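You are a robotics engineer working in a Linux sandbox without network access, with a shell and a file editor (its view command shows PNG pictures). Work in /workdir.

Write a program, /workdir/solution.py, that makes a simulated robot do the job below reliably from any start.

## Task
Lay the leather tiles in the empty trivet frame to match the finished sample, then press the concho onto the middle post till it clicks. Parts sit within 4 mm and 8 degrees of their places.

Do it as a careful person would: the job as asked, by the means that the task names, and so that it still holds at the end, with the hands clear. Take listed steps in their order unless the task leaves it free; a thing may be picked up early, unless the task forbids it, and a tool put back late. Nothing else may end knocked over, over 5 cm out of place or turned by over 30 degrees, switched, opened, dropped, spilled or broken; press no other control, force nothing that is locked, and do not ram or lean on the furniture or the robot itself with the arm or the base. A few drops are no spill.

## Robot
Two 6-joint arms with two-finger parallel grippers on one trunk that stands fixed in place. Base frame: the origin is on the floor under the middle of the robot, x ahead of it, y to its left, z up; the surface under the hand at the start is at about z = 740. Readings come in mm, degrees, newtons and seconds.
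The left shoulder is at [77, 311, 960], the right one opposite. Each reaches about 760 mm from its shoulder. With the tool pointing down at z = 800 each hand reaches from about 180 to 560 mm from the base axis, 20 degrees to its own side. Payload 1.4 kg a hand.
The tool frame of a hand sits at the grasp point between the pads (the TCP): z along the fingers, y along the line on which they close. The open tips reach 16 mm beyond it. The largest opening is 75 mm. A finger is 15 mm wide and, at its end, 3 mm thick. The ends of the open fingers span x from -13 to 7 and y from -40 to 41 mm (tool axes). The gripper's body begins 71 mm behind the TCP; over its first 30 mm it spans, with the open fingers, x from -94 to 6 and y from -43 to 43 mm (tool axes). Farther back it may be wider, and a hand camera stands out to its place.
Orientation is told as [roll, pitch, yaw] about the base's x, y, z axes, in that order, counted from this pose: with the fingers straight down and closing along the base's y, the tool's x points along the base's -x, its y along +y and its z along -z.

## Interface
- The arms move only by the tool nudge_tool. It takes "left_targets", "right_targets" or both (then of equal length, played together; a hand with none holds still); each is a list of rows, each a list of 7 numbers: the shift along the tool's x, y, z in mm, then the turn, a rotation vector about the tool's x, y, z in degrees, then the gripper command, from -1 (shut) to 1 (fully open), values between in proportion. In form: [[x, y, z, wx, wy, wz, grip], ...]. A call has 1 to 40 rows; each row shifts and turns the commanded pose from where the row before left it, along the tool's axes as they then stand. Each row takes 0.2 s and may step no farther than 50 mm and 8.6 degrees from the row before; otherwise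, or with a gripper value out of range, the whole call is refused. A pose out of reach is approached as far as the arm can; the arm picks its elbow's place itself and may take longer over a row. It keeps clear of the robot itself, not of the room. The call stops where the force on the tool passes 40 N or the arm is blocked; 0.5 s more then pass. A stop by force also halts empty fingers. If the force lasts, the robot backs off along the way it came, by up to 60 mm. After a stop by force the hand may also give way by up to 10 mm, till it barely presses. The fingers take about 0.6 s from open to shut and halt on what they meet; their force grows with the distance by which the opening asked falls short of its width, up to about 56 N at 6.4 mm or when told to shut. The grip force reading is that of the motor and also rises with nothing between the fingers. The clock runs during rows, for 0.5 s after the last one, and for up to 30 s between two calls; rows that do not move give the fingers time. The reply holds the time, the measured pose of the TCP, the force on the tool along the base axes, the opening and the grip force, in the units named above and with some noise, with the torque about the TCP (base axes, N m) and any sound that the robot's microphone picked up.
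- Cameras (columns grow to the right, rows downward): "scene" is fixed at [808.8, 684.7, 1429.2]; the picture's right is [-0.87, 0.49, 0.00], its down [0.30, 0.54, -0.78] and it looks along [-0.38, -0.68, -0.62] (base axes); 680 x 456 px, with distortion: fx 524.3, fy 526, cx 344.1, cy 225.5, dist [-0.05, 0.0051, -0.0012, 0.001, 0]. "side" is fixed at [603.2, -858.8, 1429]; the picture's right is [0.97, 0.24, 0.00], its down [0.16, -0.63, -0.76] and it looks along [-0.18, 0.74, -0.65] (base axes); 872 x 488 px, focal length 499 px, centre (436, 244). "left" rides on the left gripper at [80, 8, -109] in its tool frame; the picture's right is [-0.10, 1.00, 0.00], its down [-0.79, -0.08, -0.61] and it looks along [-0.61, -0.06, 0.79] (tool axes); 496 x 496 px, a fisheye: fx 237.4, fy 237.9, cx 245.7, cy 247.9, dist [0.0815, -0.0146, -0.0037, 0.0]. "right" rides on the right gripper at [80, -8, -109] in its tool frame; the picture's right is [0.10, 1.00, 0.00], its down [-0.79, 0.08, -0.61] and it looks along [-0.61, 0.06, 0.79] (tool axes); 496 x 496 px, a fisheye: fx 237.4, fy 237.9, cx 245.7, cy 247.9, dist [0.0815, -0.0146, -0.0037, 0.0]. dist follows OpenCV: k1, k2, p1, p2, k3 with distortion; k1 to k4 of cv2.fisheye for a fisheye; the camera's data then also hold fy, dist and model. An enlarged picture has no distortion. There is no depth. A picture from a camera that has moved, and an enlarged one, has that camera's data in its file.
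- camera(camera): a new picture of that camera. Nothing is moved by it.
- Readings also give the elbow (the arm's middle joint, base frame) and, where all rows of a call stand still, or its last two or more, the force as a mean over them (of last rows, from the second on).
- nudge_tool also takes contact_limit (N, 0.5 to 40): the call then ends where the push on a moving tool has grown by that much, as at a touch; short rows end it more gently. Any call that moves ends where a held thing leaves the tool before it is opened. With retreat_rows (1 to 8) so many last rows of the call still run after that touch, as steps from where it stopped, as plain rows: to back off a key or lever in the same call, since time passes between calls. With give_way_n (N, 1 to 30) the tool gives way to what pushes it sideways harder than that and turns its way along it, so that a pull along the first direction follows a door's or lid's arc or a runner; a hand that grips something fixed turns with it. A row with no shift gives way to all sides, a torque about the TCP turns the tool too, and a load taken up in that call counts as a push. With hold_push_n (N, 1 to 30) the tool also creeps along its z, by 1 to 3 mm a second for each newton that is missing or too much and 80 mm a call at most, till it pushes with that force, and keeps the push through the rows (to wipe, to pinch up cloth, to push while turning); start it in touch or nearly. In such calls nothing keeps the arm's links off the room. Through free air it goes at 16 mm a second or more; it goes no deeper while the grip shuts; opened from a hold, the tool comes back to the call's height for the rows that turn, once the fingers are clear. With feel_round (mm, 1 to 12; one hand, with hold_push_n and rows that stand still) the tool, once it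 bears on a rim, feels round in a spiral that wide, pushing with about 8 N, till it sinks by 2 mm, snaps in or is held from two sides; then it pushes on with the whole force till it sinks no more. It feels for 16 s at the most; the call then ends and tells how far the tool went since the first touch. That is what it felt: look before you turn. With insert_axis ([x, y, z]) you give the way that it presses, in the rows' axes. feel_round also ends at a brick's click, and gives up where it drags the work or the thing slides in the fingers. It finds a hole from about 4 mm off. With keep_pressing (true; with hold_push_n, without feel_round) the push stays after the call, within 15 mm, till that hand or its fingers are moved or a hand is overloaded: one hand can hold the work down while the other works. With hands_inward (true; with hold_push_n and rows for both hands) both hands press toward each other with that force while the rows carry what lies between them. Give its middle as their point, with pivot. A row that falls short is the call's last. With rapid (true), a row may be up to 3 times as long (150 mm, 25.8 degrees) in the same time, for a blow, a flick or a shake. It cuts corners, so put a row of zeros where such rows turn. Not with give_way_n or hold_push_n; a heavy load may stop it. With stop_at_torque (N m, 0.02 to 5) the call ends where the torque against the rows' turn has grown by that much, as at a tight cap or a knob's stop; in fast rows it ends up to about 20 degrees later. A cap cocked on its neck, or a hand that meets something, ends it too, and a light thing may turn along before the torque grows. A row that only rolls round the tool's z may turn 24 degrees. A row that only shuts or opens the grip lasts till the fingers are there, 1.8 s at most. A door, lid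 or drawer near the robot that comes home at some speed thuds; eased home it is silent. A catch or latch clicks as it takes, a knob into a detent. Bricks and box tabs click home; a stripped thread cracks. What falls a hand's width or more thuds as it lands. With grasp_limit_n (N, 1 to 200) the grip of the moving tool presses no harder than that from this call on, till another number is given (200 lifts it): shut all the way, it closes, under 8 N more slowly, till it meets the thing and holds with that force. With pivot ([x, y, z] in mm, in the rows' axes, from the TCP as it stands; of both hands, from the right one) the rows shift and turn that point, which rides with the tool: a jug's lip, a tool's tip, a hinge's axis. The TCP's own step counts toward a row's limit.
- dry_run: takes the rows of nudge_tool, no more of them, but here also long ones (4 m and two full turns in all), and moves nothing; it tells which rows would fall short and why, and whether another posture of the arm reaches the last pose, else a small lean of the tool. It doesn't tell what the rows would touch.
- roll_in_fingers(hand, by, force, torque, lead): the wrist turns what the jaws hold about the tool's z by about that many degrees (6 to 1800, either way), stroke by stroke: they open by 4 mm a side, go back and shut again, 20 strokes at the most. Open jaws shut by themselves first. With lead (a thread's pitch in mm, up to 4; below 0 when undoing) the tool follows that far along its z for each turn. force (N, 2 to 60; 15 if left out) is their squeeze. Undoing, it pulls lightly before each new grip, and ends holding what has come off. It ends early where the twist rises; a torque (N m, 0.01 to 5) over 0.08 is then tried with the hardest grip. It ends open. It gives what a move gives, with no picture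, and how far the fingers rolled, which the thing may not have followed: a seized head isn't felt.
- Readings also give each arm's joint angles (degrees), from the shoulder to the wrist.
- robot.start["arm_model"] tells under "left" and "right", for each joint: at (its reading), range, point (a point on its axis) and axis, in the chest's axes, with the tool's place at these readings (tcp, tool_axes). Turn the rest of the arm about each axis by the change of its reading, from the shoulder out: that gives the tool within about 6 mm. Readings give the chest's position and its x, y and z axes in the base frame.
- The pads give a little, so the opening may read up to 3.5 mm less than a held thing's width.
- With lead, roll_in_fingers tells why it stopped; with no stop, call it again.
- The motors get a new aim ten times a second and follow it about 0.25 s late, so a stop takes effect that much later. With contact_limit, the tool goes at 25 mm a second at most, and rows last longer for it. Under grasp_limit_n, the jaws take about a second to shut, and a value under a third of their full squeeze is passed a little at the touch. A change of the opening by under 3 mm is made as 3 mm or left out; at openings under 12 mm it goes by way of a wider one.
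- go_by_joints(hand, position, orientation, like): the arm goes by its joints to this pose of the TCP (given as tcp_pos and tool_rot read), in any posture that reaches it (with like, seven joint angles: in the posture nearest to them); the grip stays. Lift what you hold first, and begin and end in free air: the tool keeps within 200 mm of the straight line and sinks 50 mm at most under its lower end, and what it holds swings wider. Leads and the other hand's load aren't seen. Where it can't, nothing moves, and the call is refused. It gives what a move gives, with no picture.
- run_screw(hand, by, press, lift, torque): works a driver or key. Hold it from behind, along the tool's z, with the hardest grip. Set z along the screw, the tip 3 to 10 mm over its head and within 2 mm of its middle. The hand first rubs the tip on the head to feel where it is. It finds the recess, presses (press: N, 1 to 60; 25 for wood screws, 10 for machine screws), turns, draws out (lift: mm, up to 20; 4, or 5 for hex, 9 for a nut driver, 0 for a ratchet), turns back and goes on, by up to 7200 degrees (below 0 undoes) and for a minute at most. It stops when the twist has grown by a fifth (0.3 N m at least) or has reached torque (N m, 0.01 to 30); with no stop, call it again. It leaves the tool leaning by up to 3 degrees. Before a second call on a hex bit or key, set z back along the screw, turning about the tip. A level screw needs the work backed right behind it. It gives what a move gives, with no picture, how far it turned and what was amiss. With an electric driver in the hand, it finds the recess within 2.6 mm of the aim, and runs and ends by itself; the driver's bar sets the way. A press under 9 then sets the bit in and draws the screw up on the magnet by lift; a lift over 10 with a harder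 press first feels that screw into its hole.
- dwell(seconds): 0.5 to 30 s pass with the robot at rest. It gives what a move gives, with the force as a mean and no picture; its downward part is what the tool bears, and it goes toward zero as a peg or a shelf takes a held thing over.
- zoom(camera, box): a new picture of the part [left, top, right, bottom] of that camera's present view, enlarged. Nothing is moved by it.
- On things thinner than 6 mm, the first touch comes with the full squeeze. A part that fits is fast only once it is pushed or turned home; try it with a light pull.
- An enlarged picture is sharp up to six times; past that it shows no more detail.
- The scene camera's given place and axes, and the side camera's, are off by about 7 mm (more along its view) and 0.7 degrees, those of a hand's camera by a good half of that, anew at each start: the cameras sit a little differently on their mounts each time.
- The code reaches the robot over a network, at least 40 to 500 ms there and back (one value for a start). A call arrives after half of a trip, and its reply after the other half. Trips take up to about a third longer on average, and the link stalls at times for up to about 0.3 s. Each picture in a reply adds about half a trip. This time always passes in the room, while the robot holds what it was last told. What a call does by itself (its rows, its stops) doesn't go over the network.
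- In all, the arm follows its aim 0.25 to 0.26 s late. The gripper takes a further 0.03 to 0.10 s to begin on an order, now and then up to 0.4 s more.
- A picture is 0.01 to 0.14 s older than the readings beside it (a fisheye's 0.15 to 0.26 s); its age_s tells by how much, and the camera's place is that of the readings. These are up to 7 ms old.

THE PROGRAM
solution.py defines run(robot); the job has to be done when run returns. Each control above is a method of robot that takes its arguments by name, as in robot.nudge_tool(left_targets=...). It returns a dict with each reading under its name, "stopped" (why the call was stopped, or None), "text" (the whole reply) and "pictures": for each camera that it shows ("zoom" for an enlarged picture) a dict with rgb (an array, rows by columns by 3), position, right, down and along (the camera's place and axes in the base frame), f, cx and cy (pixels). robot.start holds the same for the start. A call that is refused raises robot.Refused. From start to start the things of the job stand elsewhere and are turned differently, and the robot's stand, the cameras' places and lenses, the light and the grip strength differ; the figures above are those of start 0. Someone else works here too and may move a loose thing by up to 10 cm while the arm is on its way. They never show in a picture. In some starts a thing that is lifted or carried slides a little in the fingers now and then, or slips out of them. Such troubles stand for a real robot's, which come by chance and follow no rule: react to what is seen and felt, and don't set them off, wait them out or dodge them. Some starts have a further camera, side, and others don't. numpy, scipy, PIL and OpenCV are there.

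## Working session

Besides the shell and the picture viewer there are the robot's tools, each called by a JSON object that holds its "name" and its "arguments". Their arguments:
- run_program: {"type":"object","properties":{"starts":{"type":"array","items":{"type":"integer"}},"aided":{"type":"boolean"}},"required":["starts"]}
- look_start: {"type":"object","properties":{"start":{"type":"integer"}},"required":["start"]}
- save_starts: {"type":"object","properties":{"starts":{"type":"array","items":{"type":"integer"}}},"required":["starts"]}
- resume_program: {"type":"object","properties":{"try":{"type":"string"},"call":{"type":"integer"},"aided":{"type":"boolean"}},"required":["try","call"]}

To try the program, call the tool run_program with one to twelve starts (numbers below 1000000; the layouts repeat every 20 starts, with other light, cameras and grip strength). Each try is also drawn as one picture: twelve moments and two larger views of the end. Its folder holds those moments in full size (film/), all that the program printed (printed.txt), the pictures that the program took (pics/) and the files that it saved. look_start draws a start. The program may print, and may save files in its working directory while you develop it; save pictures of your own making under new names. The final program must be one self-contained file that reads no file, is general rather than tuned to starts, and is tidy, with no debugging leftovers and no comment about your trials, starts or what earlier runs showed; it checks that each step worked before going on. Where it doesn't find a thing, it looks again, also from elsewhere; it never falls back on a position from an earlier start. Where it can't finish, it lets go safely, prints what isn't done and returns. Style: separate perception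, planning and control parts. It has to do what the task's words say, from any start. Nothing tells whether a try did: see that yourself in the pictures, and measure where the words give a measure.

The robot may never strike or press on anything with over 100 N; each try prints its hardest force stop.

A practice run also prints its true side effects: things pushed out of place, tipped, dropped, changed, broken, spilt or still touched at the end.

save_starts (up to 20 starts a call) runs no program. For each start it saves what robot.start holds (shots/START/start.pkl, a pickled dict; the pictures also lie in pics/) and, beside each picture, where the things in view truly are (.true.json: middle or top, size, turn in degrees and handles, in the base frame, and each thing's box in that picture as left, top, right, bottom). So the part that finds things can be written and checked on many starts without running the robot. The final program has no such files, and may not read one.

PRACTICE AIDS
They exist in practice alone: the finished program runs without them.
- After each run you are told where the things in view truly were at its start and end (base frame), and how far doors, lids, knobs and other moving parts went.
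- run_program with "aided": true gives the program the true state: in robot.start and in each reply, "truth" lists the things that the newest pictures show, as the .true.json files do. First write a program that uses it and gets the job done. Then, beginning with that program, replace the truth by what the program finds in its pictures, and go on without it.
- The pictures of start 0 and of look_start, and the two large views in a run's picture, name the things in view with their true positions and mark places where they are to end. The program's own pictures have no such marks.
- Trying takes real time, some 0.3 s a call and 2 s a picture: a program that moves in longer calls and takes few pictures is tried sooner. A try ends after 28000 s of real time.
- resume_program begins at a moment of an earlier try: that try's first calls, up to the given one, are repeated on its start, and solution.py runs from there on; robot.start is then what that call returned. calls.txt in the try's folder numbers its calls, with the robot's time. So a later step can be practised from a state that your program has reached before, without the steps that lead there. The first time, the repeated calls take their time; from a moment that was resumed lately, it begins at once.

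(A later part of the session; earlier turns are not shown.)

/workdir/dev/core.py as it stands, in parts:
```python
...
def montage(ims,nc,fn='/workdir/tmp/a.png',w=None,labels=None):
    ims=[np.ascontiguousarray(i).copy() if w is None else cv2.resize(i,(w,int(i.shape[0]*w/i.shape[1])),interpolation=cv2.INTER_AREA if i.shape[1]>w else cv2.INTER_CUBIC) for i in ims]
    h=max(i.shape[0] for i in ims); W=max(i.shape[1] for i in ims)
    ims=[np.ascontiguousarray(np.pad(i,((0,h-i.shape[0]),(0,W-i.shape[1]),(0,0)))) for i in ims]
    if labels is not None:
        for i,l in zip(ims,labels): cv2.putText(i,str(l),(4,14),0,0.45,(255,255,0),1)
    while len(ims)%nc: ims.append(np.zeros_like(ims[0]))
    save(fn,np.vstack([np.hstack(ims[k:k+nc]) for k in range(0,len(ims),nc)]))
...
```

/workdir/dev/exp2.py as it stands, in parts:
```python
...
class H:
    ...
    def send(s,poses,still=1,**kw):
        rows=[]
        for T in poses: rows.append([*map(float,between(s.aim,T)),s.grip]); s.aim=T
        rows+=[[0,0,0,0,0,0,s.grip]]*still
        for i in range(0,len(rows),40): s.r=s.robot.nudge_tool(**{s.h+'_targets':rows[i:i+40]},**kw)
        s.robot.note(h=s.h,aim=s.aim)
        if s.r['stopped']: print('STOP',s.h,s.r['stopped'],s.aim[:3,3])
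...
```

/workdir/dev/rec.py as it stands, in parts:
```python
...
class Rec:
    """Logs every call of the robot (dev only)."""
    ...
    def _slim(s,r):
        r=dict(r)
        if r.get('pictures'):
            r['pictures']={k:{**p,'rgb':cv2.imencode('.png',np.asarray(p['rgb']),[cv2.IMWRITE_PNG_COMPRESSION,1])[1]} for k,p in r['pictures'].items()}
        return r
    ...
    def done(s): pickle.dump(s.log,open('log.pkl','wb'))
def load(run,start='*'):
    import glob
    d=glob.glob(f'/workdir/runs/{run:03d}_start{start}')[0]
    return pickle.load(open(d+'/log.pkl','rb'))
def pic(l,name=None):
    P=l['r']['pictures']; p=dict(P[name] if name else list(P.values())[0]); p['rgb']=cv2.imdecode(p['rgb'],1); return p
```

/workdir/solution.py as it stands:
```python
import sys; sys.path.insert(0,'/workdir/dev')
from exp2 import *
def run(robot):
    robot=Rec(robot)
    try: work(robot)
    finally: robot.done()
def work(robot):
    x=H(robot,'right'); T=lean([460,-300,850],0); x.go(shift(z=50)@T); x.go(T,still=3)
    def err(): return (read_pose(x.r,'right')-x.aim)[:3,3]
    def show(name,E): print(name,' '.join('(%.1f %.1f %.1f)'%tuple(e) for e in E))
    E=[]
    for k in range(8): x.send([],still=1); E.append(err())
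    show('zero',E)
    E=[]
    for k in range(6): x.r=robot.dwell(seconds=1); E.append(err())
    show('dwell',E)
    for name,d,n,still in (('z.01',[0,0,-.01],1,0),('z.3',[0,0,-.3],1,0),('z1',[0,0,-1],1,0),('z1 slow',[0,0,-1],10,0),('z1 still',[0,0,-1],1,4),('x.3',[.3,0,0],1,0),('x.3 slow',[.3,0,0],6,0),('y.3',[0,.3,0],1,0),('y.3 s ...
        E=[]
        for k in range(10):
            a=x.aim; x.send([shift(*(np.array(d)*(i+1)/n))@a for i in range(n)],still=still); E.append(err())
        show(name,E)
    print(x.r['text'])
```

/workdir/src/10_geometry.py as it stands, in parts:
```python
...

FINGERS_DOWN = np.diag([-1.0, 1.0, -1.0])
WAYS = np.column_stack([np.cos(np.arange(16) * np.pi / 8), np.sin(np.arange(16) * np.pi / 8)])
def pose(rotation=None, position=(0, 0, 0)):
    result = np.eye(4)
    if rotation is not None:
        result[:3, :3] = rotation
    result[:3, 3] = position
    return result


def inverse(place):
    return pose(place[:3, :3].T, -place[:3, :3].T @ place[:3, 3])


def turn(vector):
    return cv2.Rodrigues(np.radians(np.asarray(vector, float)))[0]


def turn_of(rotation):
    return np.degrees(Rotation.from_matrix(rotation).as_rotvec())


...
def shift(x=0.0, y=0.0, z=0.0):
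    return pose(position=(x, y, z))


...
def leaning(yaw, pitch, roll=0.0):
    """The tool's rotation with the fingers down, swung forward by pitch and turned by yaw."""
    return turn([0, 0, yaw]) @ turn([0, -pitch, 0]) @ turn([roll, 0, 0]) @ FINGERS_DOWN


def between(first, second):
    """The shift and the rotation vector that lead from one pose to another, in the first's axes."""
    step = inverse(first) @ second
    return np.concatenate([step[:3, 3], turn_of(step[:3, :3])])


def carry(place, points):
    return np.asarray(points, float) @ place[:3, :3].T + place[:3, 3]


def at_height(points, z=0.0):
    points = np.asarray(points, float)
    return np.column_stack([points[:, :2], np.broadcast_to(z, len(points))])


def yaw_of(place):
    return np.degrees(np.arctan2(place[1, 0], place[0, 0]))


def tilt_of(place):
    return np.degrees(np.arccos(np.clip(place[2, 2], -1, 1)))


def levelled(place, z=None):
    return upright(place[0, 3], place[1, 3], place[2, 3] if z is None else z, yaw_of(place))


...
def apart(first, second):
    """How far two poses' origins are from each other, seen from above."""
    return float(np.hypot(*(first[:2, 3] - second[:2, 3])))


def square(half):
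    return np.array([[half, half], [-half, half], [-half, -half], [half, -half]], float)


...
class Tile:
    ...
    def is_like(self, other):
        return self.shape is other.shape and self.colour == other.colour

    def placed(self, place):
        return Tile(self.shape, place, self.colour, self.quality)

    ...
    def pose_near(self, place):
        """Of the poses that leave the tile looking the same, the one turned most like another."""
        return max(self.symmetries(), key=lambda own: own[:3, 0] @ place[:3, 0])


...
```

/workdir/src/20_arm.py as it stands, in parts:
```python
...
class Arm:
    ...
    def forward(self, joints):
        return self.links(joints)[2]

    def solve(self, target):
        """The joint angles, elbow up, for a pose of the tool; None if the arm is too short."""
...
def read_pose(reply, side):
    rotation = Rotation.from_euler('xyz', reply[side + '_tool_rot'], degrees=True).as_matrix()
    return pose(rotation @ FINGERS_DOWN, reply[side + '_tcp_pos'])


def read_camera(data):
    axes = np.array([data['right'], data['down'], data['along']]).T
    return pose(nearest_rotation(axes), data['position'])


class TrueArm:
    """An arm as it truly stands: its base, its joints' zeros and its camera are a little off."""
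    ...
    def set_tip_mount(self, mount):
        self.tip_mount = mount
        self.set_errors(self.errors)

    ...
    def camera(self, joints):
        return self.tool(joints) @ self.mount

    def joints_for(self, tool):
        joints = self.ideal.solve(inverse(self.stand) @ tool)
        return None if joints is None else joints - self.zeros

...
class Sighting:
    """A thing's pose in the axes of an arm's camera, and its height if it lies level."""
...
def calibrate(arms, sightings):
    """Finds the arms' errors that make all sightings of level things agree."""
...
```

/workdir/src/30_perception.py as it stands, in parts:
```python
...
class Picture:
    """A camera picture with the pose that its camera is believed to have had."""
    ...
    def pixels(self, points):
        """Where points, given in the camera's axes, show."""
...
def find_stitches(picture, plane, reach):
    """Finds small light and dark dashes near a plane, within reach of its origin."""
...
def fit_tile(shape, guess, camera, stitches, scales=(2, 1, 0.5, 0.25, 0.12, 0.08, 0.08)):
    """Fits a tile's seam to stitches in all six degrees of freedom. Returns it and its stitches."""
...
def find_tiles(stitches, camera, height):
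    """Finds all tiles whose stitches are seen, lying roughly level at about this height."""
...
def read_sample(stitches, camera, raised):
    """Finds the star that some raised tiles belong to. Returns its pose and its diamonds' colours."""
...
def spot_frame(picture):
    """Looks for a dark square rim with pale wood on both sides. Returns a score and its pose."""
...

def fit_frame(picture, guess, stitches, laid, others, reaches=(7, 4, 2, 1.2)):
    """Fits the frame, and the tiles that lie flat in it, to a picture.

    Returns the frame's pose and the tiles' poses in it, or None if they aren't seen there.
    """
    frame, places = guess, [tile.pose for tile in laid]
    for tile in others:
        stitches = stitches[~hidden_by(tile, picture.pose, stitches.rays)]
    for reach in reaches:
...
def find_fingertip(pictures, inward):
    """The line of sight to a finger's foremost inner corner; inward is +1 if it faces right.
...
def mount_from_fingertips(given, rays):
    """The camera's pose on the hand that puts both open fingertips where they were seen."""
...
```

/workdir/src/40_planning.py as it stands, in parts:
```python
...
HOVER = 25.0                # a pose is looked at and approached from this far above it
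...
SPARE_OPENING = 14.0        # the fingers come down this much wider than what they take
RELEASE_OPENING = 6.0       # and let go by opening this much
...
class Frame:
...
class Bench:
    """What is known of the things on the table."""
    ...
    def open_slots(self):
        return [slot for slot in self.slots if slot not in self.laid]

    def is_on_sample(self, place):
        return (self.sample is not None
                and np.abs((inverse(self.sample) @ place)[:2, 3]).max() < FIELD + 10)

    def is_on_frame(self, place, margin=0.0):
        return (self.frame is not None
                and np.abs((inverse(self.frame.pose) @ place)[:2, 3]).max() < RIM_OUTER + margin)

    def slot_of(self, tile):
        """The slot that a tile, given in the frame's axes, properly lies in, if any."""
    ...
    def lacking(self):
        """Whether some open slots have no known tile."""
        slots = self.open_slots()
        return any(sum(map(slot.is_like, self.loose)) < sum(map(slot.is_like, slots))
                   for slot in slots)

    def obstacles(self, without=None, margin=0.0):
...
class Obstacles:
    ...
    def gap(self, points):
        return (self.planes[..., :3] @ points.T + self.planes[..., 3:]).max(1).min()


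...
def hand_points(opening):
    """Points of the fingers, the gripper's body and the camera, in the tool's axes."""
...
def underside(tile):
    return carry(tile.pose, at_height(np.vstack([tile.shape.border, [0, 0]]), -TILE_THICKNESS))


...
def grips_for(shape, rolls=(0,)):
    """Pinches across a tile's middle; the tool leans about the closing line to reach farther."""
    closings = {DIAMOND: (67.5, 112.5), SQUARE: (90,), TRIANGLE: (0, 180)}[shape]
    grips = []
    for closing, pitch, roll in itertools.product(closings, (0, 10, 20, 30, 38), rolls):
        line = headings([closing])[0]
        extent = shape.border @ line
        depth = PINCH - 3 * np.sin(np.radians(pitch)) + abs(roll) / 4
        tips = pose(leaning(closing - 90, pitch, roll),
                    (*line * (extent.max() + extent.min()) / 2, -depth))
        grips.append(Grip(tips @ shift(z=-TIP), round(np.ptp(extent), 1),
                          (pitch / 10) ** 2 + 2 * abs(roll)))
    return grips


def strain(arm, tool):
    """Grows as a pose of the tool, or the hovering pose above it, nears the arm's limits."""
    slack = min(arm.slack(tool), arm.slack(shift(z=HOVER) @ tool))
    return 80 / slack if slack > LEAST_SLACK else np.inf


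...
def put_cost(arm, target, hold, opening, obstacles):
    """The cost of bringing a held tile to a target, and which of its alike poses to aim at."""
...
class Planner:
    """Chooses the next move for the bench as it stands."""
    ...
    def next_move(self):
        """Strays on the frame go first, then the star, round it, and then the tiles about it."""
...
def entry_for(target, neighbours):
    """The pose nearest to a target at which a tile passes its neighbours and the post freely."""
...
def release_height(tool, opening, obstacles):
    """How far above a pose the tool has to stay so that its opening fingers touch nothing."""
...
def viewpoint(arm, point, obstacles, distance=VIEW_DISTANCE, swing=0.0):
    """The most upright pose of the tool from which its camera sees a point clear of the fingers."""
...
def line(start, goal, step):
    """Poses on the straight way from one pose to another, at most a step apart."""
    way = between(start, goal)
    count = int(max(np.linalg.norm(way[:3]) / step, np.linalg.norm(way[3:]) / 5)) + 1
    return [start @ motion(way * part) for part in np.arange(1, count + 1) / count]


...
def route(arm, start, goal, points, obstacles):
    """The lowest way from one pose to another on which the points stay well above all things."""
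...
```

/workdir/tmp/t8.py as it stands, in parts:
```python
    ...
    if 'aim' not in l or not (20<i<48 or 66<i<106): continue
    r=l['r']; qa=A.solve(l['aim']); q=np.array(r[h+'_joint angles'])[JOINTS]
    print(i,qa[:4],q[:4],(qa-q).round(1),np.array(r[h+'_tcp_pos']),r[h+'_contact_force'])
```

```bash
cd /workdir && sed -i 's|return 80 / slack if|return 40 / slack if|; s|(pitch / 10) \*\* 2 + 2 \* abs(roll)|(pitch / 8) ** 2 + 2 * abs(roll)|' src/40_planning.py && cat > src/50_control.py <<'E'

# ======================================================================================
# Control
# ======================================================================================

GRIP_FORCE = 20.0
MOST_ROWS = 40


class Setback(Exception):
    """A step didn't work out, and has to be planned anew."""


class Hand:
    """Moves one arm to poses of its true tool, and takes pictures with its camera."""

    def __init__(self, robot, side):
        self.robot, self.side = robot, side
        self.arm = TrueArm(robot.start, side)
        self.lens = Picture(robot.start['pictures'][side], None)
        self.outward = 1 if side == 'left' else -1
        self.opening = FULL_OPENING
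        self.lag = np.zeros(6)      # by this much the command has to lead the reading
        self.parked = False
        self.take_in(robot.start)
        self.aim = self.read

    def take_in(self, reply):
        self.reply, self.read = reply, read_pose(reply, self.side)
        self.joints = self.arm.ideal.solve(self.read)
        if self.joints is None:
            self.joints = np.array(reply[self.side + '_joint angles'])[JOINTS]

    @property
    def tool(self):
        return self.arm.tool(self.joints)

    @property
    def width(self):
        return self.reply[self.side + '_gripper_width']

    def aim_for(self, tool):
        joints = self.arm.joints_for(tool)
        if joints is None:
            raise Setback('a pose is out of reach')
        due = self.arm.ideal.forward(joints)
        return pose(turn(self.lag[3:]) @ due[:3, :3], due[:3, 3] + self.lag[:3])

    def send(self, aims, still, **options):
        """Commands poses as they are read, and then some rows at rest."""
        steps = []
        for start, goal in zip([self.aim, *aims], aims):
            way = between(start, goal)
            if np.linalg.norm(way[:3]) > 48 or np.linalg.norm(way[3:]) > 8.3:
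                steps += line(start, goal, 40)
            else:
                steps.append(goal)
        steps += [steps[-1] if steps else self.aim] * still
        grip = 2 * self.opening / FULL_OPENING - 1
        self.parked = False
        for first in range(0, len(steps), MOST_ROWS):
            part = steps[first:first + MOST_ROWS]
            rows = [[*between(a, b).tolist(), grip] for a, b in zip([self.aim, *part], part)]
            self.take_in(self.robot.nudge_tool(**{self.side + '_targets': rows}, **options))
            self.aim = part[-1]
            if self.reply['stopped']:
                self.aim = self.read
                raise Setback(f'the {self.side} hand stopped: {self.reply["stopped"]}')

    def follow(self, tools, trust):
        """Goes through poses; trust tells how far the lag that it ends with is to be believed."""
        self.send([self.aim_for(tool) for tool in tools], still=1)
        lag = np.concatenate([(self.aim - self.read)[:3, 3],
                              turn_of(self.aim[:3, :3] @ self.read[:3, :3].T)])
        self.lag += trust * (lag - self.lag)

    def move(self, goal, step=4.0, trust=0.6):
        self.follow(line(self.tool, goal, step), trust)

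    def travel(self, goal, obstacles, load=None):
        points = hand_points(self.opening)
        points = points if load is None else np.vstack([points, load])
        self.follow(route(self.arm, self.tool, goal, points, obstacles), 1.0)

    def set_opening(self, opening, rows=2):
        self.opening = min(opening, FULL_OPENING)
        self.send([], rows, grasp_limit_n=GRIP_FORCE)

    def picture(self, reply):
        data, = reply['pictures'].values()
        return Picture(data, self.arm.camera(self.joints), self.joints)

    def look_about(self):
        return self.picture(self.robot.camera(camera=self.side))

    def look_at(self, point, radius):
        """An enlarged picture of what lies within some radius of a point."""
        local = carry(inverse(self.arm.camera(self.joints)), point)
        half = np.clip(self.lens.focal[0] * np.arctan(radius / np.linalg.norm(local)), 41, 150)
        middle = np.clip(self.lens.pixels(local), self.lens.centre - 215 + half,
                         self.lens.centre + 215 - half)
        return self.zoom(middle, half)

    def zoom(self, middle, half):
        box = [round(value) + sign * round(half) for sign in (-1, 1) for value in middle]
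        return self.picture(self.robot.zoom(camera=self.side, box=box))

    def look_at_fingertips(self):
        tips = [[0, side * FULL_OPENING / 2, TIP / 2] for side in (-1, 1)]
        return [self.zoom(middle, 41)
                for middle in self.lens.pixels(carry(inverse(self.arm.given_mount), tips))]


class Job:
    def __init__(self, robot):
        self.hands = [Hand(robot, side) for side in ('left', 'right')]
        self.arms = [hand.arm for hand in self.hands]
        self.bench = Bench()
        self.sightings = []
        self.failures = collections.Counter()

    # ---- getting about ----

    def park(self, hand):
        if not hand.parked:
            hand.opening = FULL_OPENING
            hand.travel(pose(leaning(0, 0), (230, 500 * hand.outward, 1000)), self.bench.obstacles())
            hand.parked = True

    def bring(self, hand, goal, load=None):
        """Takes one hand to a pose, with the other one out of its way."""
        for other in self.hands:
            if other is not hand:
                self.park(other)
        hand.travel(goal, self.bench.obstacles(), load)

    def view(self, point, hands=None, **options):
        """Brings a hand to where it sees a point. Returns that hand, or None."""
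        for hand in hands or sorted(self.hands, key=lambda hand: hand.parked * 60
                                    - hand.outward * point[1]):
            tool = viewpoint(hand.arm, point, self.bench.obstacles(), **options)
            if tool is not None:
                hand.opening = FULL_OPENING
                self.bring(hand, tool)
                return hand
        return None

    # ---- keeping track ----

    def remember(self, hand, picture, thing, height):
        seen = inverse(picture.pose) @ thing.pose
        self.sightings.append(Sighting(hand.arm, picture.joints, seen, thing, height))

    def recalibrate(self):
        calibrate(self.arms, self.sightings)
        for sighting in self.sightings:
            sighting.thing.pose = sighting.place()

    def note_tiles(self, hand, picture, stitches, height=LOOSE_TOP):
        """Enters the tiles of a picture in the list of loose ones. Returns their entries."""
        bench, noted = self.bench, []
        for tile in find_tiles(stitches, picture.pose, height):
            if bench.is_on_sample(tile.pose) or self.is_laid(tile):
                continue
            for known in [known for known in bench.loose if known not in noted
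                          and known.is_like(tile) and apart(known.pose, tile.pose) < 30]:
                place = tile.pose_near(known.pose)
                if abs(between(known.pose, place)[5]) < 10 and tile not in bench.loose:
                    known.pose, tile = place, known
                else:
                    bench.loose.remove(known)
            if tile not in bench.loose:
                bench.loose.append(tile)
            level = tilt_of(tile.pose) < 7 and not bench.is_on_frame(tile.pose, 30)
            self.remember(hand, picture, tile, LOOSE_TOP if level and tile.quality > 0.75 else None)
            noted.append(tile)
        return noted

    def is_laid(self, tile):
        return any(laid.is_like(tile) and apart(self.bench.frame.pose @ laid.pose, tile.pose) < 9
                   and tile.pose[2, 3] < self.bench.frame.pose[2, 3] + 7
                   for laid in self.bench.laid.values())

    def look_for_tiles(self, hand, point, radius=125):
        picture = hand.look_at(point, radius)
        stitches = find_stitches(picture, shift(*point), 1.3 * radius)
        return self.note_tiles(hand, picture, stitches, point[2])

    # ---- finding things ----

    def find_fingertips(self, hand):
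        """Measures where the camera sits on the hand, from the fingertips before several grounds."""
        pictures = []
        for x, y in ((300, 330), (380, 260), (460, 330), (380, 400), (330, 200), (450, 200)):
            self.view((x, y * hand.outward, LOOSE_TOP), [hand])
            pictures.append(hand.look_at_fingertips())
            rays = [find_fingertip(row, inward) for row, inward in zip(zip(*pictures), (1, -1))]
            if len(pictures) > 1 and all(ray is not None for ray in rays):
                hand.arm.set_tip_mount(mount_from_fingertips(hand.arm.given_mount, np.array(rays)))
                return
        raise Setback(f'the {hand.side} fingertips are not seen')

    def survey(self, offset=0.0):
        """Looks over the whole table, patch by patch."""
        for hand in self.hands:
            for row, y in enumerate((510, 340, 170, 0)):
                for x in (270, 410, 550, 690)[::-1 if row % 2 else 1]:
                    point = np.array([x - offset, (y + offset) * hand.outward, LOOSE_TOP])
                    if self.view(point, [hand]):
                        self.look_for_tiles(hand, point)
                self.recalibrate()

    def find_frame(self):
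        for x, y in ((430, 0), (330, 100), (330, -100), (530, 150), (530, -150)):
            hand = self.view((x, y, LOOSE_TOP))
            if hand is None:
                continue
            _, guess = spot_frame(hand.look_about())
            frame = Frame(guess)
            hand = self.view(guess[:3, 3], distance=230)
            if hand and self.look_at_frame(hand, frame, guess[:3, 3], 135, first_reach=14):
                self.bench.frame = frame
                self.recalibrate()
                return
        raise Setback('the frame is not found')

    def look_at_frame(self, hand, frame, point, radius, first_reach=7):
        picture = hand.look_at(point, radius)
        stitches = find_stitches(picture, frame.pose, RIM_OUTER + 20)
        return self.fit_frame(hand, frame, picture, stitches, [], first_reach)

    def fit_frame(self, hand, frame, picture, stitches, others, first_reach=7):
        laid = list(self.bench.laid.values())
        others = others + [tile for tile in self.bench.loose if apart(tile.pose, frame.pose) < 170]
        fit = fit_frame(picture, frame.pose, stitches, laid, others, (first_reach, 4, 2, 1.2))
        if fit is None:
            return False
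        frame.pose = fit[0]
        for tile, place in zip(laid, fit[1]):
            tile.pose = place
        self.remember(hand, picture, frame, LOOSE_TOP + FRAME_RISE)
        return True

    def find_sample(self):
        """Reads the star's colours from the sample, which stands raised and slanted."""
        bench = self.bench
        raised_tiles = sorted((tile for tile in bench.loose if tilt_of(tile.pose) > 7),
                              key=lambda tile: -tile.pose[2, 3])
        for tile in raised_tiles[:6]:
            group = [other for other in raised_tiles if apart(other.pose, tile.pose) < 160]
            point = np.mean([other.pose[:3, 3] for other in group], axis=0)
            hand = self.view(point, distance=260)
            if hand is None:
                continue
            picture = hand.look_at(point, 120)
            stitches = find_stitches(picture, pose(tile.pose[:3, :3], point), 150)
            seen = find_tiles(stitches, picture.pose, point[2])
            sample = read_sample(stitches, picture.pose, seen + group)
            if sample is not None:
                bench.sample, colours = sample
                for slot, colour in zip(bench.slots, colours):
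                    slot.colour = colour
                bench.loose = [tile for tile in bench.loose if not bench.is_on_sample(tile.pose)]
                return
        raise Setback('the sample is not found')

    def search_about(self, place):
        """Looks for tiles round a place where one was lost."""
        for dx, dy in ((0, 0), (-80, 80), (80, 80), (80, -80), (-80, -80)):
            point = np.array([place[0, 3] + dx, place[1, 3] + dy, LOOSE_TOP])
            hand = self.view(point) if self.bench.lacking() else None
            if hand is not None:
                self.look_for_tiles(hand, point)

    # ---- handling a tile ----

    def see_again(self, hand, tile, place):
        """Looks at a tile that the hand is about to take. Returns its pose."""
        if tile not in self.look_for_tiles(hand, place[:3, 3], 75) or apart(tile.pose, place) > 15:
            if tile in self.bench.loose and apart(tile.pose, place) < 15:
                self.bench.loose.remove(tile)
            raise Setback(f'the {tile.shape.name} has moved')
        return tile.pose_near(place)

    def take(self, hand, move):
        """Pinches a tile. Returns it in the tool's axes."""
        tile, grip, place = move.tile, move.grip, move.place
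        hand.opening = grip.width + SPARE_OPENING
        self.bring(hand, shift(z=HOVER) @ place @ grip.pose)
        place = self.see_again(hand, tile, place)
        if self.bench.obstacles(tile).gap(carry(place @ grip.pose, hand_points(hand.opening))) < 0:
            raise Setback('the fingers have no room')
        for height, tolerance in ((10, 2.0), (0, 1.3)):
            for _ in range(3):
                hand.move(shift(z=height) @ place @ grip.pose)
                place = self.see_again(hand, tile, place)
                miss = between(place, shift(z=-height) @ hand.tool @ inverse(grip.pose))
                if np.abs(miss[:3]).max() < tolerance and np.abs(miss[3:]).max() < 2:
                    break
            else:
                raise Setback('the fingers do not get to the tile')
        self.bench.loose.remove(tile)
        if tilt_of(place) < 3 and not self.bench.is_on_frame(place, 45):
            self.bench.spots.append(place)
        hand.set_opening(0, rows=6)
        if not grip.width - 5 < hand.width < grip.width + 2:
            raise Setback(f'the grip is {hand.width} mm wide')
        hold = inverse(hand.tool) @ place
        hold[1, 3] = inverse(grip.pose)[1, 3]
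        return tile.placed(hold)

    def see_held(self, hand, held, picture, stitches):
        """Measures how the tile sits in the fingers. Returns it in the base frame."""
        guess = hand.tool @ held.pose
        fits = [fit_tile(held.shape, guess, picture.pose, stitches)[0]]
        if fits[0].quality < 0.6:
            fits += [tile for tile in find_tiles(stitches, picture.pose, guess[2, 3])
                     if tile.shape is held.shape]
        fits = [fit for fit in fits if np.linalg.norm((fit.pose - guess)[:3, 3]) < 12]
        fit = max(fits, key=lambda fit: fit.quality, default=None)
        if fit is None or fit.quality < 0.4 or hand.width < 15:
            raise Setback(f'the {held.shape.name} is not seen in the fingers')
        held.pose = inverse(hand.tool) @ fit.pose_near(guess)
        return held.placed(hand.tool @ held.pose)

    def see_over_frame(self, hand, held):
        """Measures the frame and the held tile in one picture. Returns the tile in the frame."""
        frame = self.bench.frame
        picture = hand.look_at(carry(hand.tool, [25, 0, TIP]), 100)
        stitches = find_stitches(picture, frame.pose @ shift(z=5), RIM_OUTER + 10)
        tile = self.see_held(hand, held, picture, stitches)
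        if not self.fit_frame(hand, frame, picture, stitches, [tile]):
            raise Setback('the frame is not seen')
        return inverse(frame.pose) @ tile.pose

    def steer(self, hand, held, goal, tolerance, trust=0.6, tries=4):
        """Brings the held tile to a pose in the frame. Returns what it still misses it by."""
        for _ in range(tries):
            hand.move(self.bench.frame.pose @ goal @ inverse(held.pose), trust=trust)
            miss = between(goal, self.see_over_frame(hand, held))
            if np.hypot(*miss[:2]) < tolerance and abs(miss[2]) < 1.2 and max(abs(miss[3:])) < 1.2:
                break
        return miss

    def lay(self, hand, held, slot, width):
        """Lowers a tile beside its place, slides it home over the rim and lets it sink."""
        bench, frame = self.bench, self.bench.frame
        target = slot.placed(frame.pose @ slot.pose)
        cost, place = put_cost(hand.arm, target, held.pose, width, bench.obstacles())
        if cost == np.inf:
            raise Setback('the slot is out of reach')
        target = slot.placed(inverse(frame.pose) @ place)
        entry = entry_for(target, bench.laid.values())
        self.bring(hand, frame.pose @ shift(z=HOVER) @ entry @ inverse(held.pose), underside(held))
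        self.see_over_frame(hand, held)
        entry = entry_for(target, bench.laid.values())
        self.steer(hand, held, shift(z=TILE_THICKNESS + 3) @ entry, 1.2)
        sliding = shift(z=TILE_THICKNESS + RIM_TOP / 2)
        miss = self.steer(hand, held, sliding @ entry, 1.8, trust=0.3, tries=2)
        if miss[2] > 1.5:
            raise Setback('the tile does not get between its neighbours')
        self.steer(hand, held, sliding @ target.pose, 0.7, trust=0.5)
        rise = release_height(frame.pose @ target.pose @ inverse(held.pose), width,
                              bench.obstacles(margin=1.2))
        miss = self.steer(hand, held, shift(z=rise) @ target.pose, 1.2, trust=0.3, tries=2)
        if miss[2] > 1.5:
            raise Setback('the tile does not sink into the frame')
        self.let_go(hand, width)
        picture = hand.look_at(carry(frame.pose, target.pose[:3, 3]), 100)
        stitches = find_stitches(picture, frame.pose, RIM_OUTER + 10)
        tile = fit_tile(held.shape, frame.pose @ target.pose, picture.pose, stitches)[0]
        self.fit_frame(hand, frame, picture, stitches, [tile])
        tile = tile.placed(inverse(frame.pose) @ tile.pose)
        if tile.quality < 0.5 or bench.slot_of(tile) is not slot:
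            raise Setback('the tile does not lie in its place')
        bench.laid[slot] = tile.placed(levelled(tile.pose, 0))

    def let_go(self, hand, width):
        hand.set_opening(width + RELEASE_OPENING)
        hand.move(shift(z=HOVER) @ hand.tool, step=6)

    def set_down(self, hand, held, spot, width):
        """Lays a held tile on the board."""
        cost, place = put_cost(hand.arm, spot, held.pose, width, self.bench.obstacles())
        if cost == np.inf:
            raise Setback('the spot is out of reach')
        self.bring(hand, shift(z=HOVER) @ place @ inverse(held.pose), underside(held))
        picture = hand.look_at(carry(hand.tool, [0, 0, TIP]), 75)
        self.see_held(hand, held, picture, find_stitches(picture, hand.tool @ held.pose, 60))
        hand.move(shift(z=5) @ place @ inverse(held.pose))
        hand.move(place @ inverse(held.pose), step=2, trust=0)
        self.let_go(hand, width)
        self.look_for_tiles(hand, place[:3, 3], 75)

    def lay_tiles(self):
        bench = self.bench
        for _ in range(3 * len(bench.slots)):
            if not bench.open_slots():
                return
            self.recalibrate()
            move = Planner(self.arms, bench, self.failures).next_move()
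            if move is None:
                raise Setback('no tile can be taken')
            hand = self.hands[self.arms.index(move.arm)]
            try:
                held = self.take(hand, move)
                if move.slot:
                    self.lay(hand, held, move.slot, move.grip.width)
                else:
                    self.set_down(hand, held, move.spot, move.grip.width)
            except Setback as setback:
                print(setback)
                if hand.opening == 0:
                    self.let_go(hand, move.grip.width)
                self.search_about(hand.tool)

    def run(self):
        for hand in self.hands:
            self.find_fingertips(hand)
        self.survey()
        self.find_frame()
        self.find_sample()
        self.lay_tiles()
        for hand in self.hands:
            self.park(hand)


def run(robot):
    Job(robot).run()
E
cat > dev/footer.py <<'E'


# ---- development only ----
import sys as _sys; _sys.path.insert(0, '/workdir/dev')
import devhooks as _dh
run = _dh.wrap(globals())
E
cat > dev/devhooks.py <<'E'
import pickle, traceback, time, numpy as np, cv2, sys, builtins
from rec import Rec
def instrument(G, robot, out):
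    """Logs what the program believes (dev only)."""
    Job=G['Job']; f=lambda a,n=1:' '.join(f'%.{n}f'%v for v in np.ravel(a))
    def log(*a): out.append('[%d] '%(len(robot.log)-1)+' '.join(map(str,a)))
    G['_log']=log
    def patch(cls,name,before=None,after=None):
        if not hasattr(cls,name): return
        o=getattr(cls,name)
        def g(self,*a,**k):
            if before: before(self,*a,**k)
            r=o(self,*a,**k)
            if after: after(self,r,*a,**k)
            return r
        setattr(cls,name,g)
    pitch=lambda g:round(G['tilt_of'](g.pose@G['pose'](G['FINGERS_DOWN'])))
    patch(Job,'take',lambda s,h,m,*a:log('TAKE',h.side,m.tile.shape.name,m.tile.colour,f(m.place[:3,3],0),'pitch',pitch(m.grip),'slot',s.bench.slots.index(m.slot) if m.slot else 'RELAY','cost %.0f'%m.cost),
          lambda s,r,h,m,*a:log('  held w',h.width,'of',m.grip.width,'F',h.reply[h.side+'_finger_force']))
    patch(Job,'see_again',None,lambda s,r,h,t,p:log('  tile',f(r[:3,3]),'tilt %.1f q %.2f'%(G['tilt_of'](r),t.quality),'d',f(G['between'](p,r)),'tips',f((G['inverse'](r)@h.tool@G['shift'](z=16))[:3,3])))
    def b(s,h,held,*a): s._h=held.pose
    patch(Job,'see_held',b,lambda s,r,h,held,*a:np.abs(G['between'](s._h,held.pose)).max()>0.4 and log('  hold change',f(G['between'](s._h,held.pose))))
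    def b2(s,h,fr,*a): s._f=fr.pose
    patch(Job,'fit_frame',b2,lambda s,r,h,fr,*a:log('  frame',r,f(fr.pose[:3,3]),'d',f(G['between'](s._f,fr.pose))))
    def b3(s,h,held,goal,*a,**k): s._g=goal
    patch(Job,'steer',b3,lambda s,r,h,held,goal,*a,**k:log(' steer z %.1f'%goal[2,3],'miss',f(r)))
    patch(Job,'lay',None,lambda s,r,h,held,slot,*a:log('LAID',f(G['between'](slot.pose,s.bench.laid[slot].pose_near(slot.pose))[[0,1,5]])))
    patch(Job,'survey',None,lambda s,r,*a,**k:log('SURVEY',len(s.bench.loose),f(s.arms[0].errors),'|',f(s.arms[1].errors)))
    patch(Job,'find_sample',None,lambda s,r:log('SAMPLE',f(s.bench.sample[:3,3]),[x.colour for x in s.bench.slots[:8]],'loose',len(s.bench.loose)))
    si=G['Setback'].__init__
    def init(self,*a): si(self,*a); log('SETBACK',*a)
    G['Setback'].__init__=init
    ji=Job.__init__
    def jinit(self,*a): ji(self,*a); G['_job']=self
    Job.__init__=jinit
def wrap(G):
    inner=G['run']
    def run(robot):
        robot=Rec(robot); out=[]
        instrument(G,robot,out); t0=time.time()
        try: inner(robot)
        except Exception: print(traceback.format_exc()[-1500:])
        finally:
            robot.done(); open('trace.txt','w').write('\n'.join(out)+'\n'); print('calls',len(robot.log),'real %.0f s'%(time.time()-t0))
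    return run
class Done(Exception): pass
class Replay:
    """Feeds a logged run back to the program."""
    class Refused(Exception): pass
    def __init__(s,L,until=None):
        s.L=L; s.log=[L[0]]; s.start=s._full(L[0]['r']); s.until=until or len(L)-1
    def _full(s,r):
        r=dict(r)
        if r.get('pictures'): r['pictures']={k:{**p,'rgb':cv2.imdecode(p['rgb'],1)} for k,p in r['pictures'].items()}
        return r
    def __getattr__(s,name):
        def call(**kw):
            if len(s.log)>s.until: raise Done('end')
            l=s.L[len(s.log)]
            if l['name']!=name: raise Done(f'diverged at {len(s.log)}: {name} for {l["name"]}')
            s.log.append(l); return s._full(l['r'])
        return call
def replay(G,L,until=None,show=True):
    robot=Replay(L,until); out=[]; instrument(G,robot,out); G['_robot']=robot
    try: G['run'](robot)
    except Done as e: out.append(str(e))
    finally:
        if show: print('\n'.join(out))
    return G['_job']
E
cat > build.sh <<'E'
#!/bin/bash
# build.sh [dev]
cd /workdir
python - "$1" <<'P'
import glob,sys
s='\n'.join(open(f).read() for f in sorted(glob.glob('src/*.py')))
if sys.argv[1]=='dev': s+=open('dev/footer.py').read()
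open('solution.py','w').write(s)
compile(s,'solution.py','exec'); print(len(s.splitlines()),'lines')
P
E
chmod +x build.sh; ./build.sh dev; python -m pyflakes solution.py 2>&1 | head
```

```text
1490 lines
python3.13: No module named pyflakes
```

{"name": "run_program", "arguments": {"starts": [3], "aided": true}}

```text
start 3: the program ran to its end; ended at 2591 s after 1217 calls; force stops 1, the hardest at 42 N; side effects: none; picture: runs/009_start3/film.png
truly, at the start (base frame, mm): leather diamond tile middle [391.0, 373.0, 754.0], turned 147.0 degrees; leather diamond tile middle [300.0, -237.0, 754.0], turned 46.0 degrees; leather diamond tile middle [299.0, -152.0, 754.0], turned 175.0 degrees; leather diamond tile middle [487.0, 160.0, 754.0], turned 45.0 degrees; leather diamond tile middle [238.0, 307.0, 754.0], turned 105.0 degrees; leather diamond tile middle [441.0, -237.0, 754.0], turned 86.0 degrees; leather diamond tile middle [376.0, 141.0, 754.0], turned -52.0 degrees; leather diamond tile middle [215.0, -305.0, 754.0], turned -84.0 degrees; leather triangle tile middle [371.0, 283.0, 754.0], turned -99.0 degrees; leather triangle tile middle [469.0, 252.0, 754.0], turned 82.0 degrees; leather triangle tile middle [363.0, -389.0, 754.0], turned -164.0 degrees; leather triangle tile middle [450.0, -359.0, 754.0], turned -29.0 degrees; leather square tile middle [536.0, 362.0, 754.0], turned 14.0 degrees; leather square tile middle [275.0, 152.0, 754.0], turned 47.0 degrees; leather square tile middle [445.0, -147.0, 754.0], turned -179.0 degrees; leather square tile middle [290.0, -355.0, 754.0], turned -77.0 degrees
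truly, at the end (base frame, mm): leather diamond tile middle [439.0, -38.0, 762.0], turned -114.0 degrees; leather diamond tile middle [300.0, -237.0, 754.0], turned 46.0 degrees; leather diamond tile middle [299.0, -152.0, 754.0], turned 175.0 degrees; leather diamond tile middle [486.0, -5.0, 754.0], turned -76.0 degrees; leather diamond tile middle [365.0, -27.0, 762.0], turned 9.0 degrees; leather diamond tile middle [441.0, -237.0, 754.0], turned 86.0 degrees; leather diamond tile middle [392.0, 34.0, 762.0], turned -76.0 degrees; leather diamond tile middle [215.0, -305.0, 754.0], turned -84.0 degrees; leather triangle tile middle [371.0, 283.0, 754.0], turned -99.0 degrees; leather triangle tile middle [469.0, 252.0, 754.0], turned 81.0 degrees; leather triangle tile middle [364.0, -389.0, 754.0], turned -164.0 degrees; leather triangle tile middle [450.0, -359.0, 754.0], turned -29.0 degrees; leather square tile middle [536.0, 362.0, 754.0], turned 14.0 degrees; leather square tile middle [275.0, 152.0, 754.0], turned 47.0 degrees; leather square tile middle [445.0, -147.0, 754.0], turned -179.0 degrees; leather square tile middle [290.0, -355.0, 754.0], turned -77.0 degrees
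the tile does not lie in its place
the frame is not seen
the frame is not seen
the frame is not seen
the frame is not seen
the frame is not seen
the frame is not seen
the frame is not seen
the fingers do not get to the tile
the frame is not seen
the frame is not seen
the frame is not seen
the frame is not seen
the frame is not seen
the frame is not seen
the frame is not seen
the frame is not seen
the frame is not seen
the frame is not seen
the frame is not seen
the frame is not seen
the frame is not seen
the frame is not seen
the frame is not seen
the fingers do not get to the tile
the frame is not seen
the frame is not seen
the frame is not seen
the frame is not seen
the fingers do not get to the tile
the frame is not seen
the frame is not seen
the frame is not seen
the left hand stopped: stopped in row 5 (left hand): the force on the tool passed its limit at 42 N (the readings are from after the stop); the commanded pose is now the measured one
the frame is not seen
the frame is not seen
the frame is not seen
the frame is not seen
the frame is not seen
the frame is not seen
the frame is not seen
the frame is not seen
the frame is not seen
the frame is not seen
the frame is not seen
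the frame is not seen
the frame is not seen
the frame is not seen
calls 1218 real 998 s
```

```bash
cd /workdir && wc -l src/*; head -70 runs/009_start3/trace.txt
```

```text
  194 src/10_geometry.py
  167 src/20_arm.py
  387 src/30_perception.py
  303 src/40_planning.py
  429 src/50_control.py
 1480 total
[80] SURVEY 26 -1.4 -0.0 5.0 0.1 -0.9 -0.0 0.0 1.2 -0.1 2.2 -0.7 1.1 -0.1 -0.5 0.0 | 1.4 0.0 4.5 0.1 -1.1 0.0 -0.0 1.2 -0.0 4.0 1.8 1.1 0.0 -0.3 0.0
[84]   frame True 409.4 -12.6 793.3 d -15.2 -6.4 24.3 -5.8 -3.2 0.4
[86] SAMPLE 588.9 -9.1 798.7 ['red', 'teal', 'red', 'teal', 'red', 'teal', 'red', 'teal'] loose 16
[86] TAKE left diamond red 379 372 760 pitch 0 slot 0 cost 3
[89]   tile 378.9 371.0 759.5 tilt 0.3 q 0.93 d 0.2 -0.5 -0.8 0.4 -0.1 -0.1 tips 0.1 0.2 21.5
[91]   tile 378.8 371.1 759.2 tilt 0.3 q 0.93 d -0.1 -0.0 -0.3 -0.1 0.1 0.1 tips 0.1 0.7 5.6
[93]   tile 378.7 370.5 759.2 tilt 0.1 q 0.93 d 0.3 -0.5 -0.1 0.2 -0.1 -0.1 tips -0.4 0.6 -4.4
[94]   held w 30.1 of 30.6 F 16.7
[96]   hold change -0.5 -0.1 0.7 -0.3 0.1 -0.5
[96]   frame True 409.4 -12.4 789.5 d -0.2 0.5 -3.7 -1.0 -3.4 -2.8
[98]   frame True 407.1 -14.2 788.3 d -2.3 -1.8 -1.1 0.9 -1.6 -2.0
[100]   frame True 405.0 -14.3 788.6 d -2.0 -0.5 0.5 -0.3 -0.3 -0.6
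[102]   frame True 402.8 -14.1 789.5 d -2.0 -0.2 1.3 -0.5 -0.7 -0.5
[104]   frame True 400.2 -14.2 790.5 d -2.4 -0.6 1.3 -0.4 -0.5 -0.4
[104]  steer z 14.0 miss 2.5 0.2 -1.5 0.8 0.3 0.6
[106]   frame True 396.9 -13.9 791.3 d -3.1 -0.3 1.4 -0.8 -0.8 -0.8
[108]   frame True 396.0 -14.1 791.2 d -0.9 -0.3 -0.0 0.3 -0.1 0.1
[108]  steer z 8.7 miss 0.8 -0.1 0.2 -0.0 -0.0 -0.1
[110]   frame True 395.8 -14.1 791.0 d -0.3 -0.1 -0.2 0.2 -0.0 -0.1
[110]  steer z 8.7 miss 0.3 0.1 0.5 -0.4 0.1 -0.2
[112]   frame True 395.3 -14.4 790.0 d -0.6 -0.2 -0.9 0.0 0.2 -0.3
[114]   frame True 393.2 -13.1 791.4 d -2.0 0.7 1.9 -1.3 0.2 0.0
[114]  steer z -0.0 miss 2.5 -2.0 0.2 0.7 -1.0 -0.0
[117]   frame True 389.0 -14.1 797.9 d -2.7 -2.6 6.8 -1.9 -1.5 -0.1
[117] SETBACK the tile does not lie in its place
[119] TAKE left diamond red 428 -12 773 pitch 0 slot 0 cost 3
[121]   tile 428.3 -9.2 772.9 tilt 9.1 q 0.93 d 0.7 2.4 -0.4 0.5 0.0 0.0 tips 2.6 -3.6 22.8
[123]   tile 428.9 -8.3 773.0 tilt 9.2 q 0.93 d 0.8 0.7 -0.1 -0.1 -0.1 0.1 tips 0.6 -1.4 5.1
[125]   tile 428.6 -8.4 773.0 tilt 9.2 q 0.93 d -0.4 0.0 0.0 0.1 0.0 0.0 tips 0.5 -0.2 -5.7
[126]   held w 30.1 of 30.6 F 16.2
[128]   hold change -0.6 0.3 0.4 -0.7 0.2 0.1
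[128]   frame False 389.0 -14.1 797.6 d 0.0 0.0 0.0 0.0 0.0 0.0
[128] SETBACK the frame is not seen
[141] TAKE left diamond teal 477 156 760 pitch 0 slot 1 cost 2
[144]   tile 474.0 158.2 759.0 tilt 0.4 q 0.93 d -0.1 3.6 -0.9 0.7 -0.1 0.1 tips 0.4 -2.5 22.1
[146]   tile 473.8 158.1 759.1 tilt 0.5 q 0.93 d -0.3 0.1 0.1 -0.1 -0.2 -0.1 tips 0.4 -1.1 5.8
[148]   tile 473.5 157.0 759.5 tilt 0.4 q 0.93 d -1.0 -0.6 0.4 0.1 0.2 -0.1 tips 0.5 0.5 -4.9
[149]   held w 30.1 of 30.6 F 16.5
[152]   hold change 0.8 0.5 0.8 -0.5 0.1 0.2
[152]   frame False 388.8 -14.0 797.6 d 0.0 0.0 0.0 0.0 0.0 0.0
[152] SETBACK the frame is not seen
[165] TAKE left diamond teal 402 25 767 pitch 0 slot 1 cost 3
[168]   tile 401.6 26.5 767.5 tilt 0.1 q 0.93 d -1.2 -0.5 0.3 0.1 -0.4 0.1 tips 2.7 -1.9 21.7
[170]   tile 401.7 26.7 767.6 tilt 0.1 q 0.93 d -0.2 -0.0 0.0 0.1 0.0 0.0 tips -0.2 -0.0 3.5
[172]   tile 401.5 26.5 767.7 tilt 0.1 q 0.93 d 0.3 -0.1 0.1 -0.1 0.1 -0.1 tips -0.6 -0.3 -6.0
[174]   tile 401.4 26.1 767.8 tilt 0.2 q 0.93 d 0.4 0.1 0.1 0.0 -0.2 -0.0 tips -0.7 -0.3 -5.6
[175]   held w 30.1 of 30.6 F 16.4
[177]   frame False 389.1 -14.5 798.1 d 0.0 0.0 0.0 0.0 0.0 0.0
[177] SETBACK the frame is not seen
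[190] TAKE left diamond teal 405 23 768 pitch 0 slot 1 cost 3
[193]   tile 404.8 25.2 767.4 tilt 0.1 q 0.93 d -1.2 -1.3 -0.4 -0.4 0.1 0.3 tips 2.6 1.7 22.8
[195]   tile 404.4 25.0 767.1 tilt 0.2 q 0.93 d 0.4 -0.2 -0.3 0.0 -0.2 -0.1 tips 0.2 -1.4 4.1
[197]   tile 404.4 24.3 767.4 tilt 0.3 q 0.93 d 0.6 0.4 0.3 0.2 0.0 -0.1 tips 0.2 -0.4 -4.6
[198]   held w 30.0 of 30.6 F 16.6
[200]   hold change -0.7 -0.2 0.9 -1.2 0.2 -0.0
[200]   frame False 389.0 -14.6 798.1 d 0.0 0.0 0.0 0.0 0.0 0.0
[200] SETBACK the frame is not seen
[213] TAKE left diamond teal 406 24 768 pitch 0 slot 1 cost 3
[216]   tile 405.0 25.9 767.4 tilt 0.2 q 0.93 d -0.2 -1.8 -0.3 0.1 -0.4 0.1 tips -0.1 -0.3 22.7
[218]   tile 404.7 25.6 767.0 tilt 0.3 q 0.93 d 0.4 0.1 -0.3 0.1 -0.1 0.0 tips -0.2 0.2 5.9
[220]   tile 404.1 24.7 767.0 tilt 0.3 q 0.93 d 1.0 0.3 -0.0 -0.1 -0.1 -0.1 tips -0.5 1.1 -4.6
[221]   held w 30.1 of 30.6 F 16.4
[223]   hold change -0.4 -0.1 0.2 -0.1 0.1 -0.2
[223]   frame False 389.0 -14.6 798.1 d 0.0 0.0 0.0 0.0 0.0 0.0
[223] SETBACK the frame is not seen
[236] TAKE left diamond teal 409 21 768 pitch 0 slot 1 cost 3
[239]   tile 408.1 22.9 767.4 tilt 0.2 q 0.93 d -1.0 -1.3 -0.3 -0.0 -0.3 0.2 tips -0.6 1.6 21.6
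[241]   tile 407.5 21.9 767.2 tilt 0.3 q 0.93 d 1.3 0.0 -0.1 0.0 -0.1 -0.1 tips -0.9 -0.2 4.9
[243]   tile 406.7 21.2 767.1 tilt 0.3 q 0.93 d 0.9 -0.2 -0.1 -0.0 -0.0 -0.2 tips -0.7 -1.1 -5.2
[244]   held w 30.2 of 30.6 F 16.0
```

View /workdir/runs/009_start3/film.png

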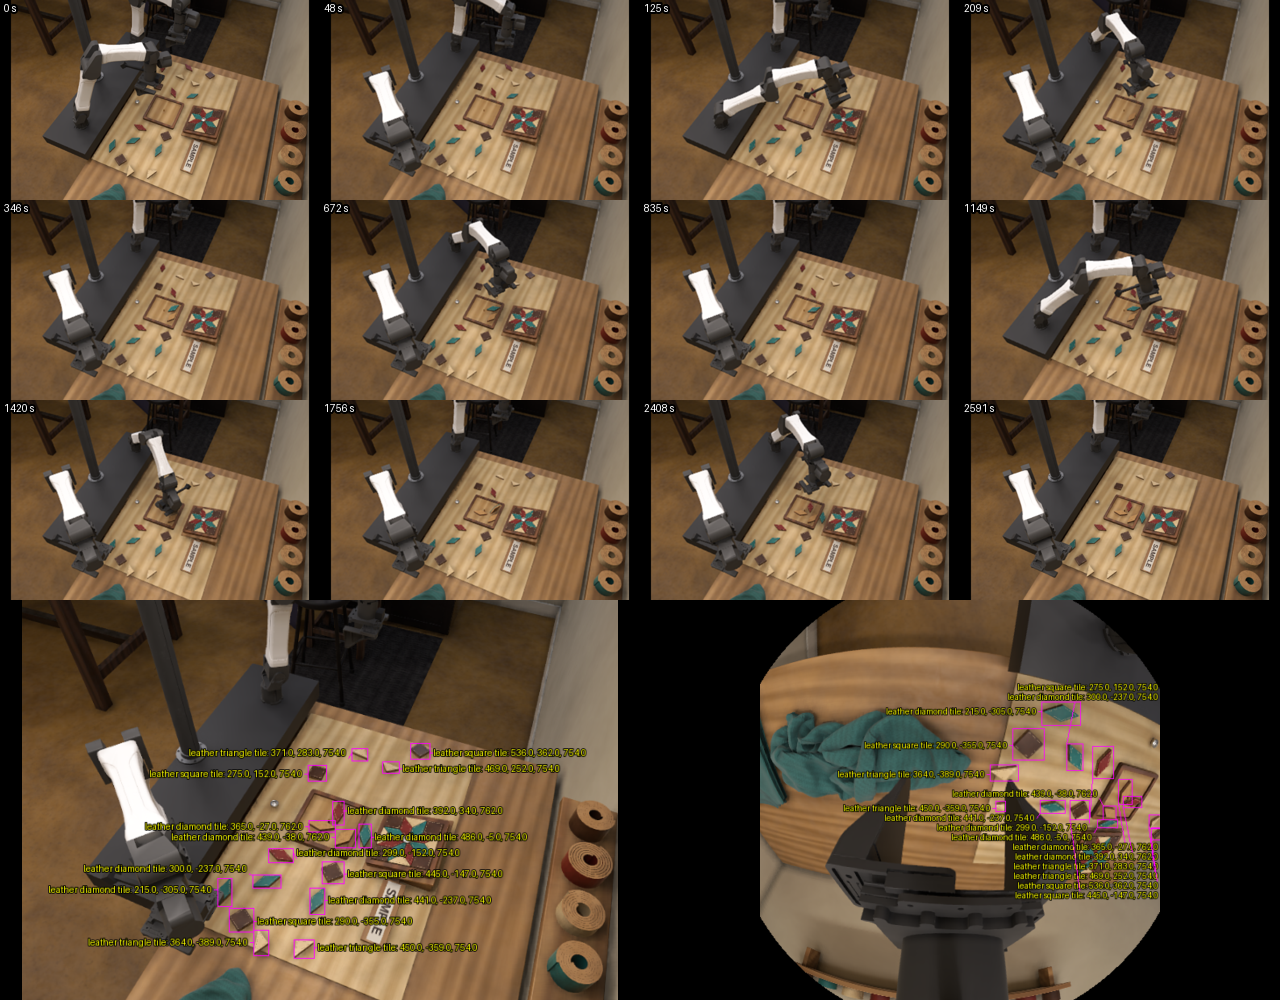

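```bash
cd /workdir && cat > dev/rp.py <<'E'
import sys; sys.path.insert(0,'/workdir/dev')
from core import *
import core, devhooks
from rec import load, pic
def replay(run,start,until=None,show=False):
    return devhooks.replay(core.__dict__,load(run,start),until,show)
def P(L,i,job):
    """picture i of a log with the job's calibration"""
    d=pic(L[i]); h=[h for h in job.hands if h.side==L[i]['kw']['camera']][0]; a=h.arm
    q=a.ideal.solve(read_camera(d)@inverse(a.given_mount)); return Picture(d,a.camera(q),q)
def draw_frame(p,F,im=None,laid=()):
    im=p.rgb.copy() if im is None else im
    for r,z,c in ((RIM_OUTER,RIM_TOP,(0,255,0)),(RIM_INNER,RIM_TOP,(0,255,255))):
        c4=square(r); pts=np.vstack([np.linspace(a,b,20) for a,b in zip(c4,np.roll(c4,-1,0))])
        Q=p.pixels(carry(inverse(p.pose)@F,at_height(pts,z)))
        for q in Q:
            if abs(q).max()<2000: cv2.circle(im,tuple(np.rint(q*16).astype(int)),12,c,-1,cv2.LINE_AA,4)
    return im
E
cat > tmp/t15.py <<'E'
import sys; sys.path.insert(0,'/workdir/dev')
from rp import *
L=load(9,3); job=replay(9,3,82)
p=P(L,82,job); sc,F=spot_frame(p); print(sc,F[:3,3],yaw_of(F))
p2=P(L,84,job)
montage([draw_frame(p,F),draw_frame(p2,F),pic(L[96])['rgb'],pic(L[152])['rgb']],2,w=600)
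E
python tmp/t15.py
```

```text
0.08087516 [445.52 145.85 769.  ] -6.000000000000001
```

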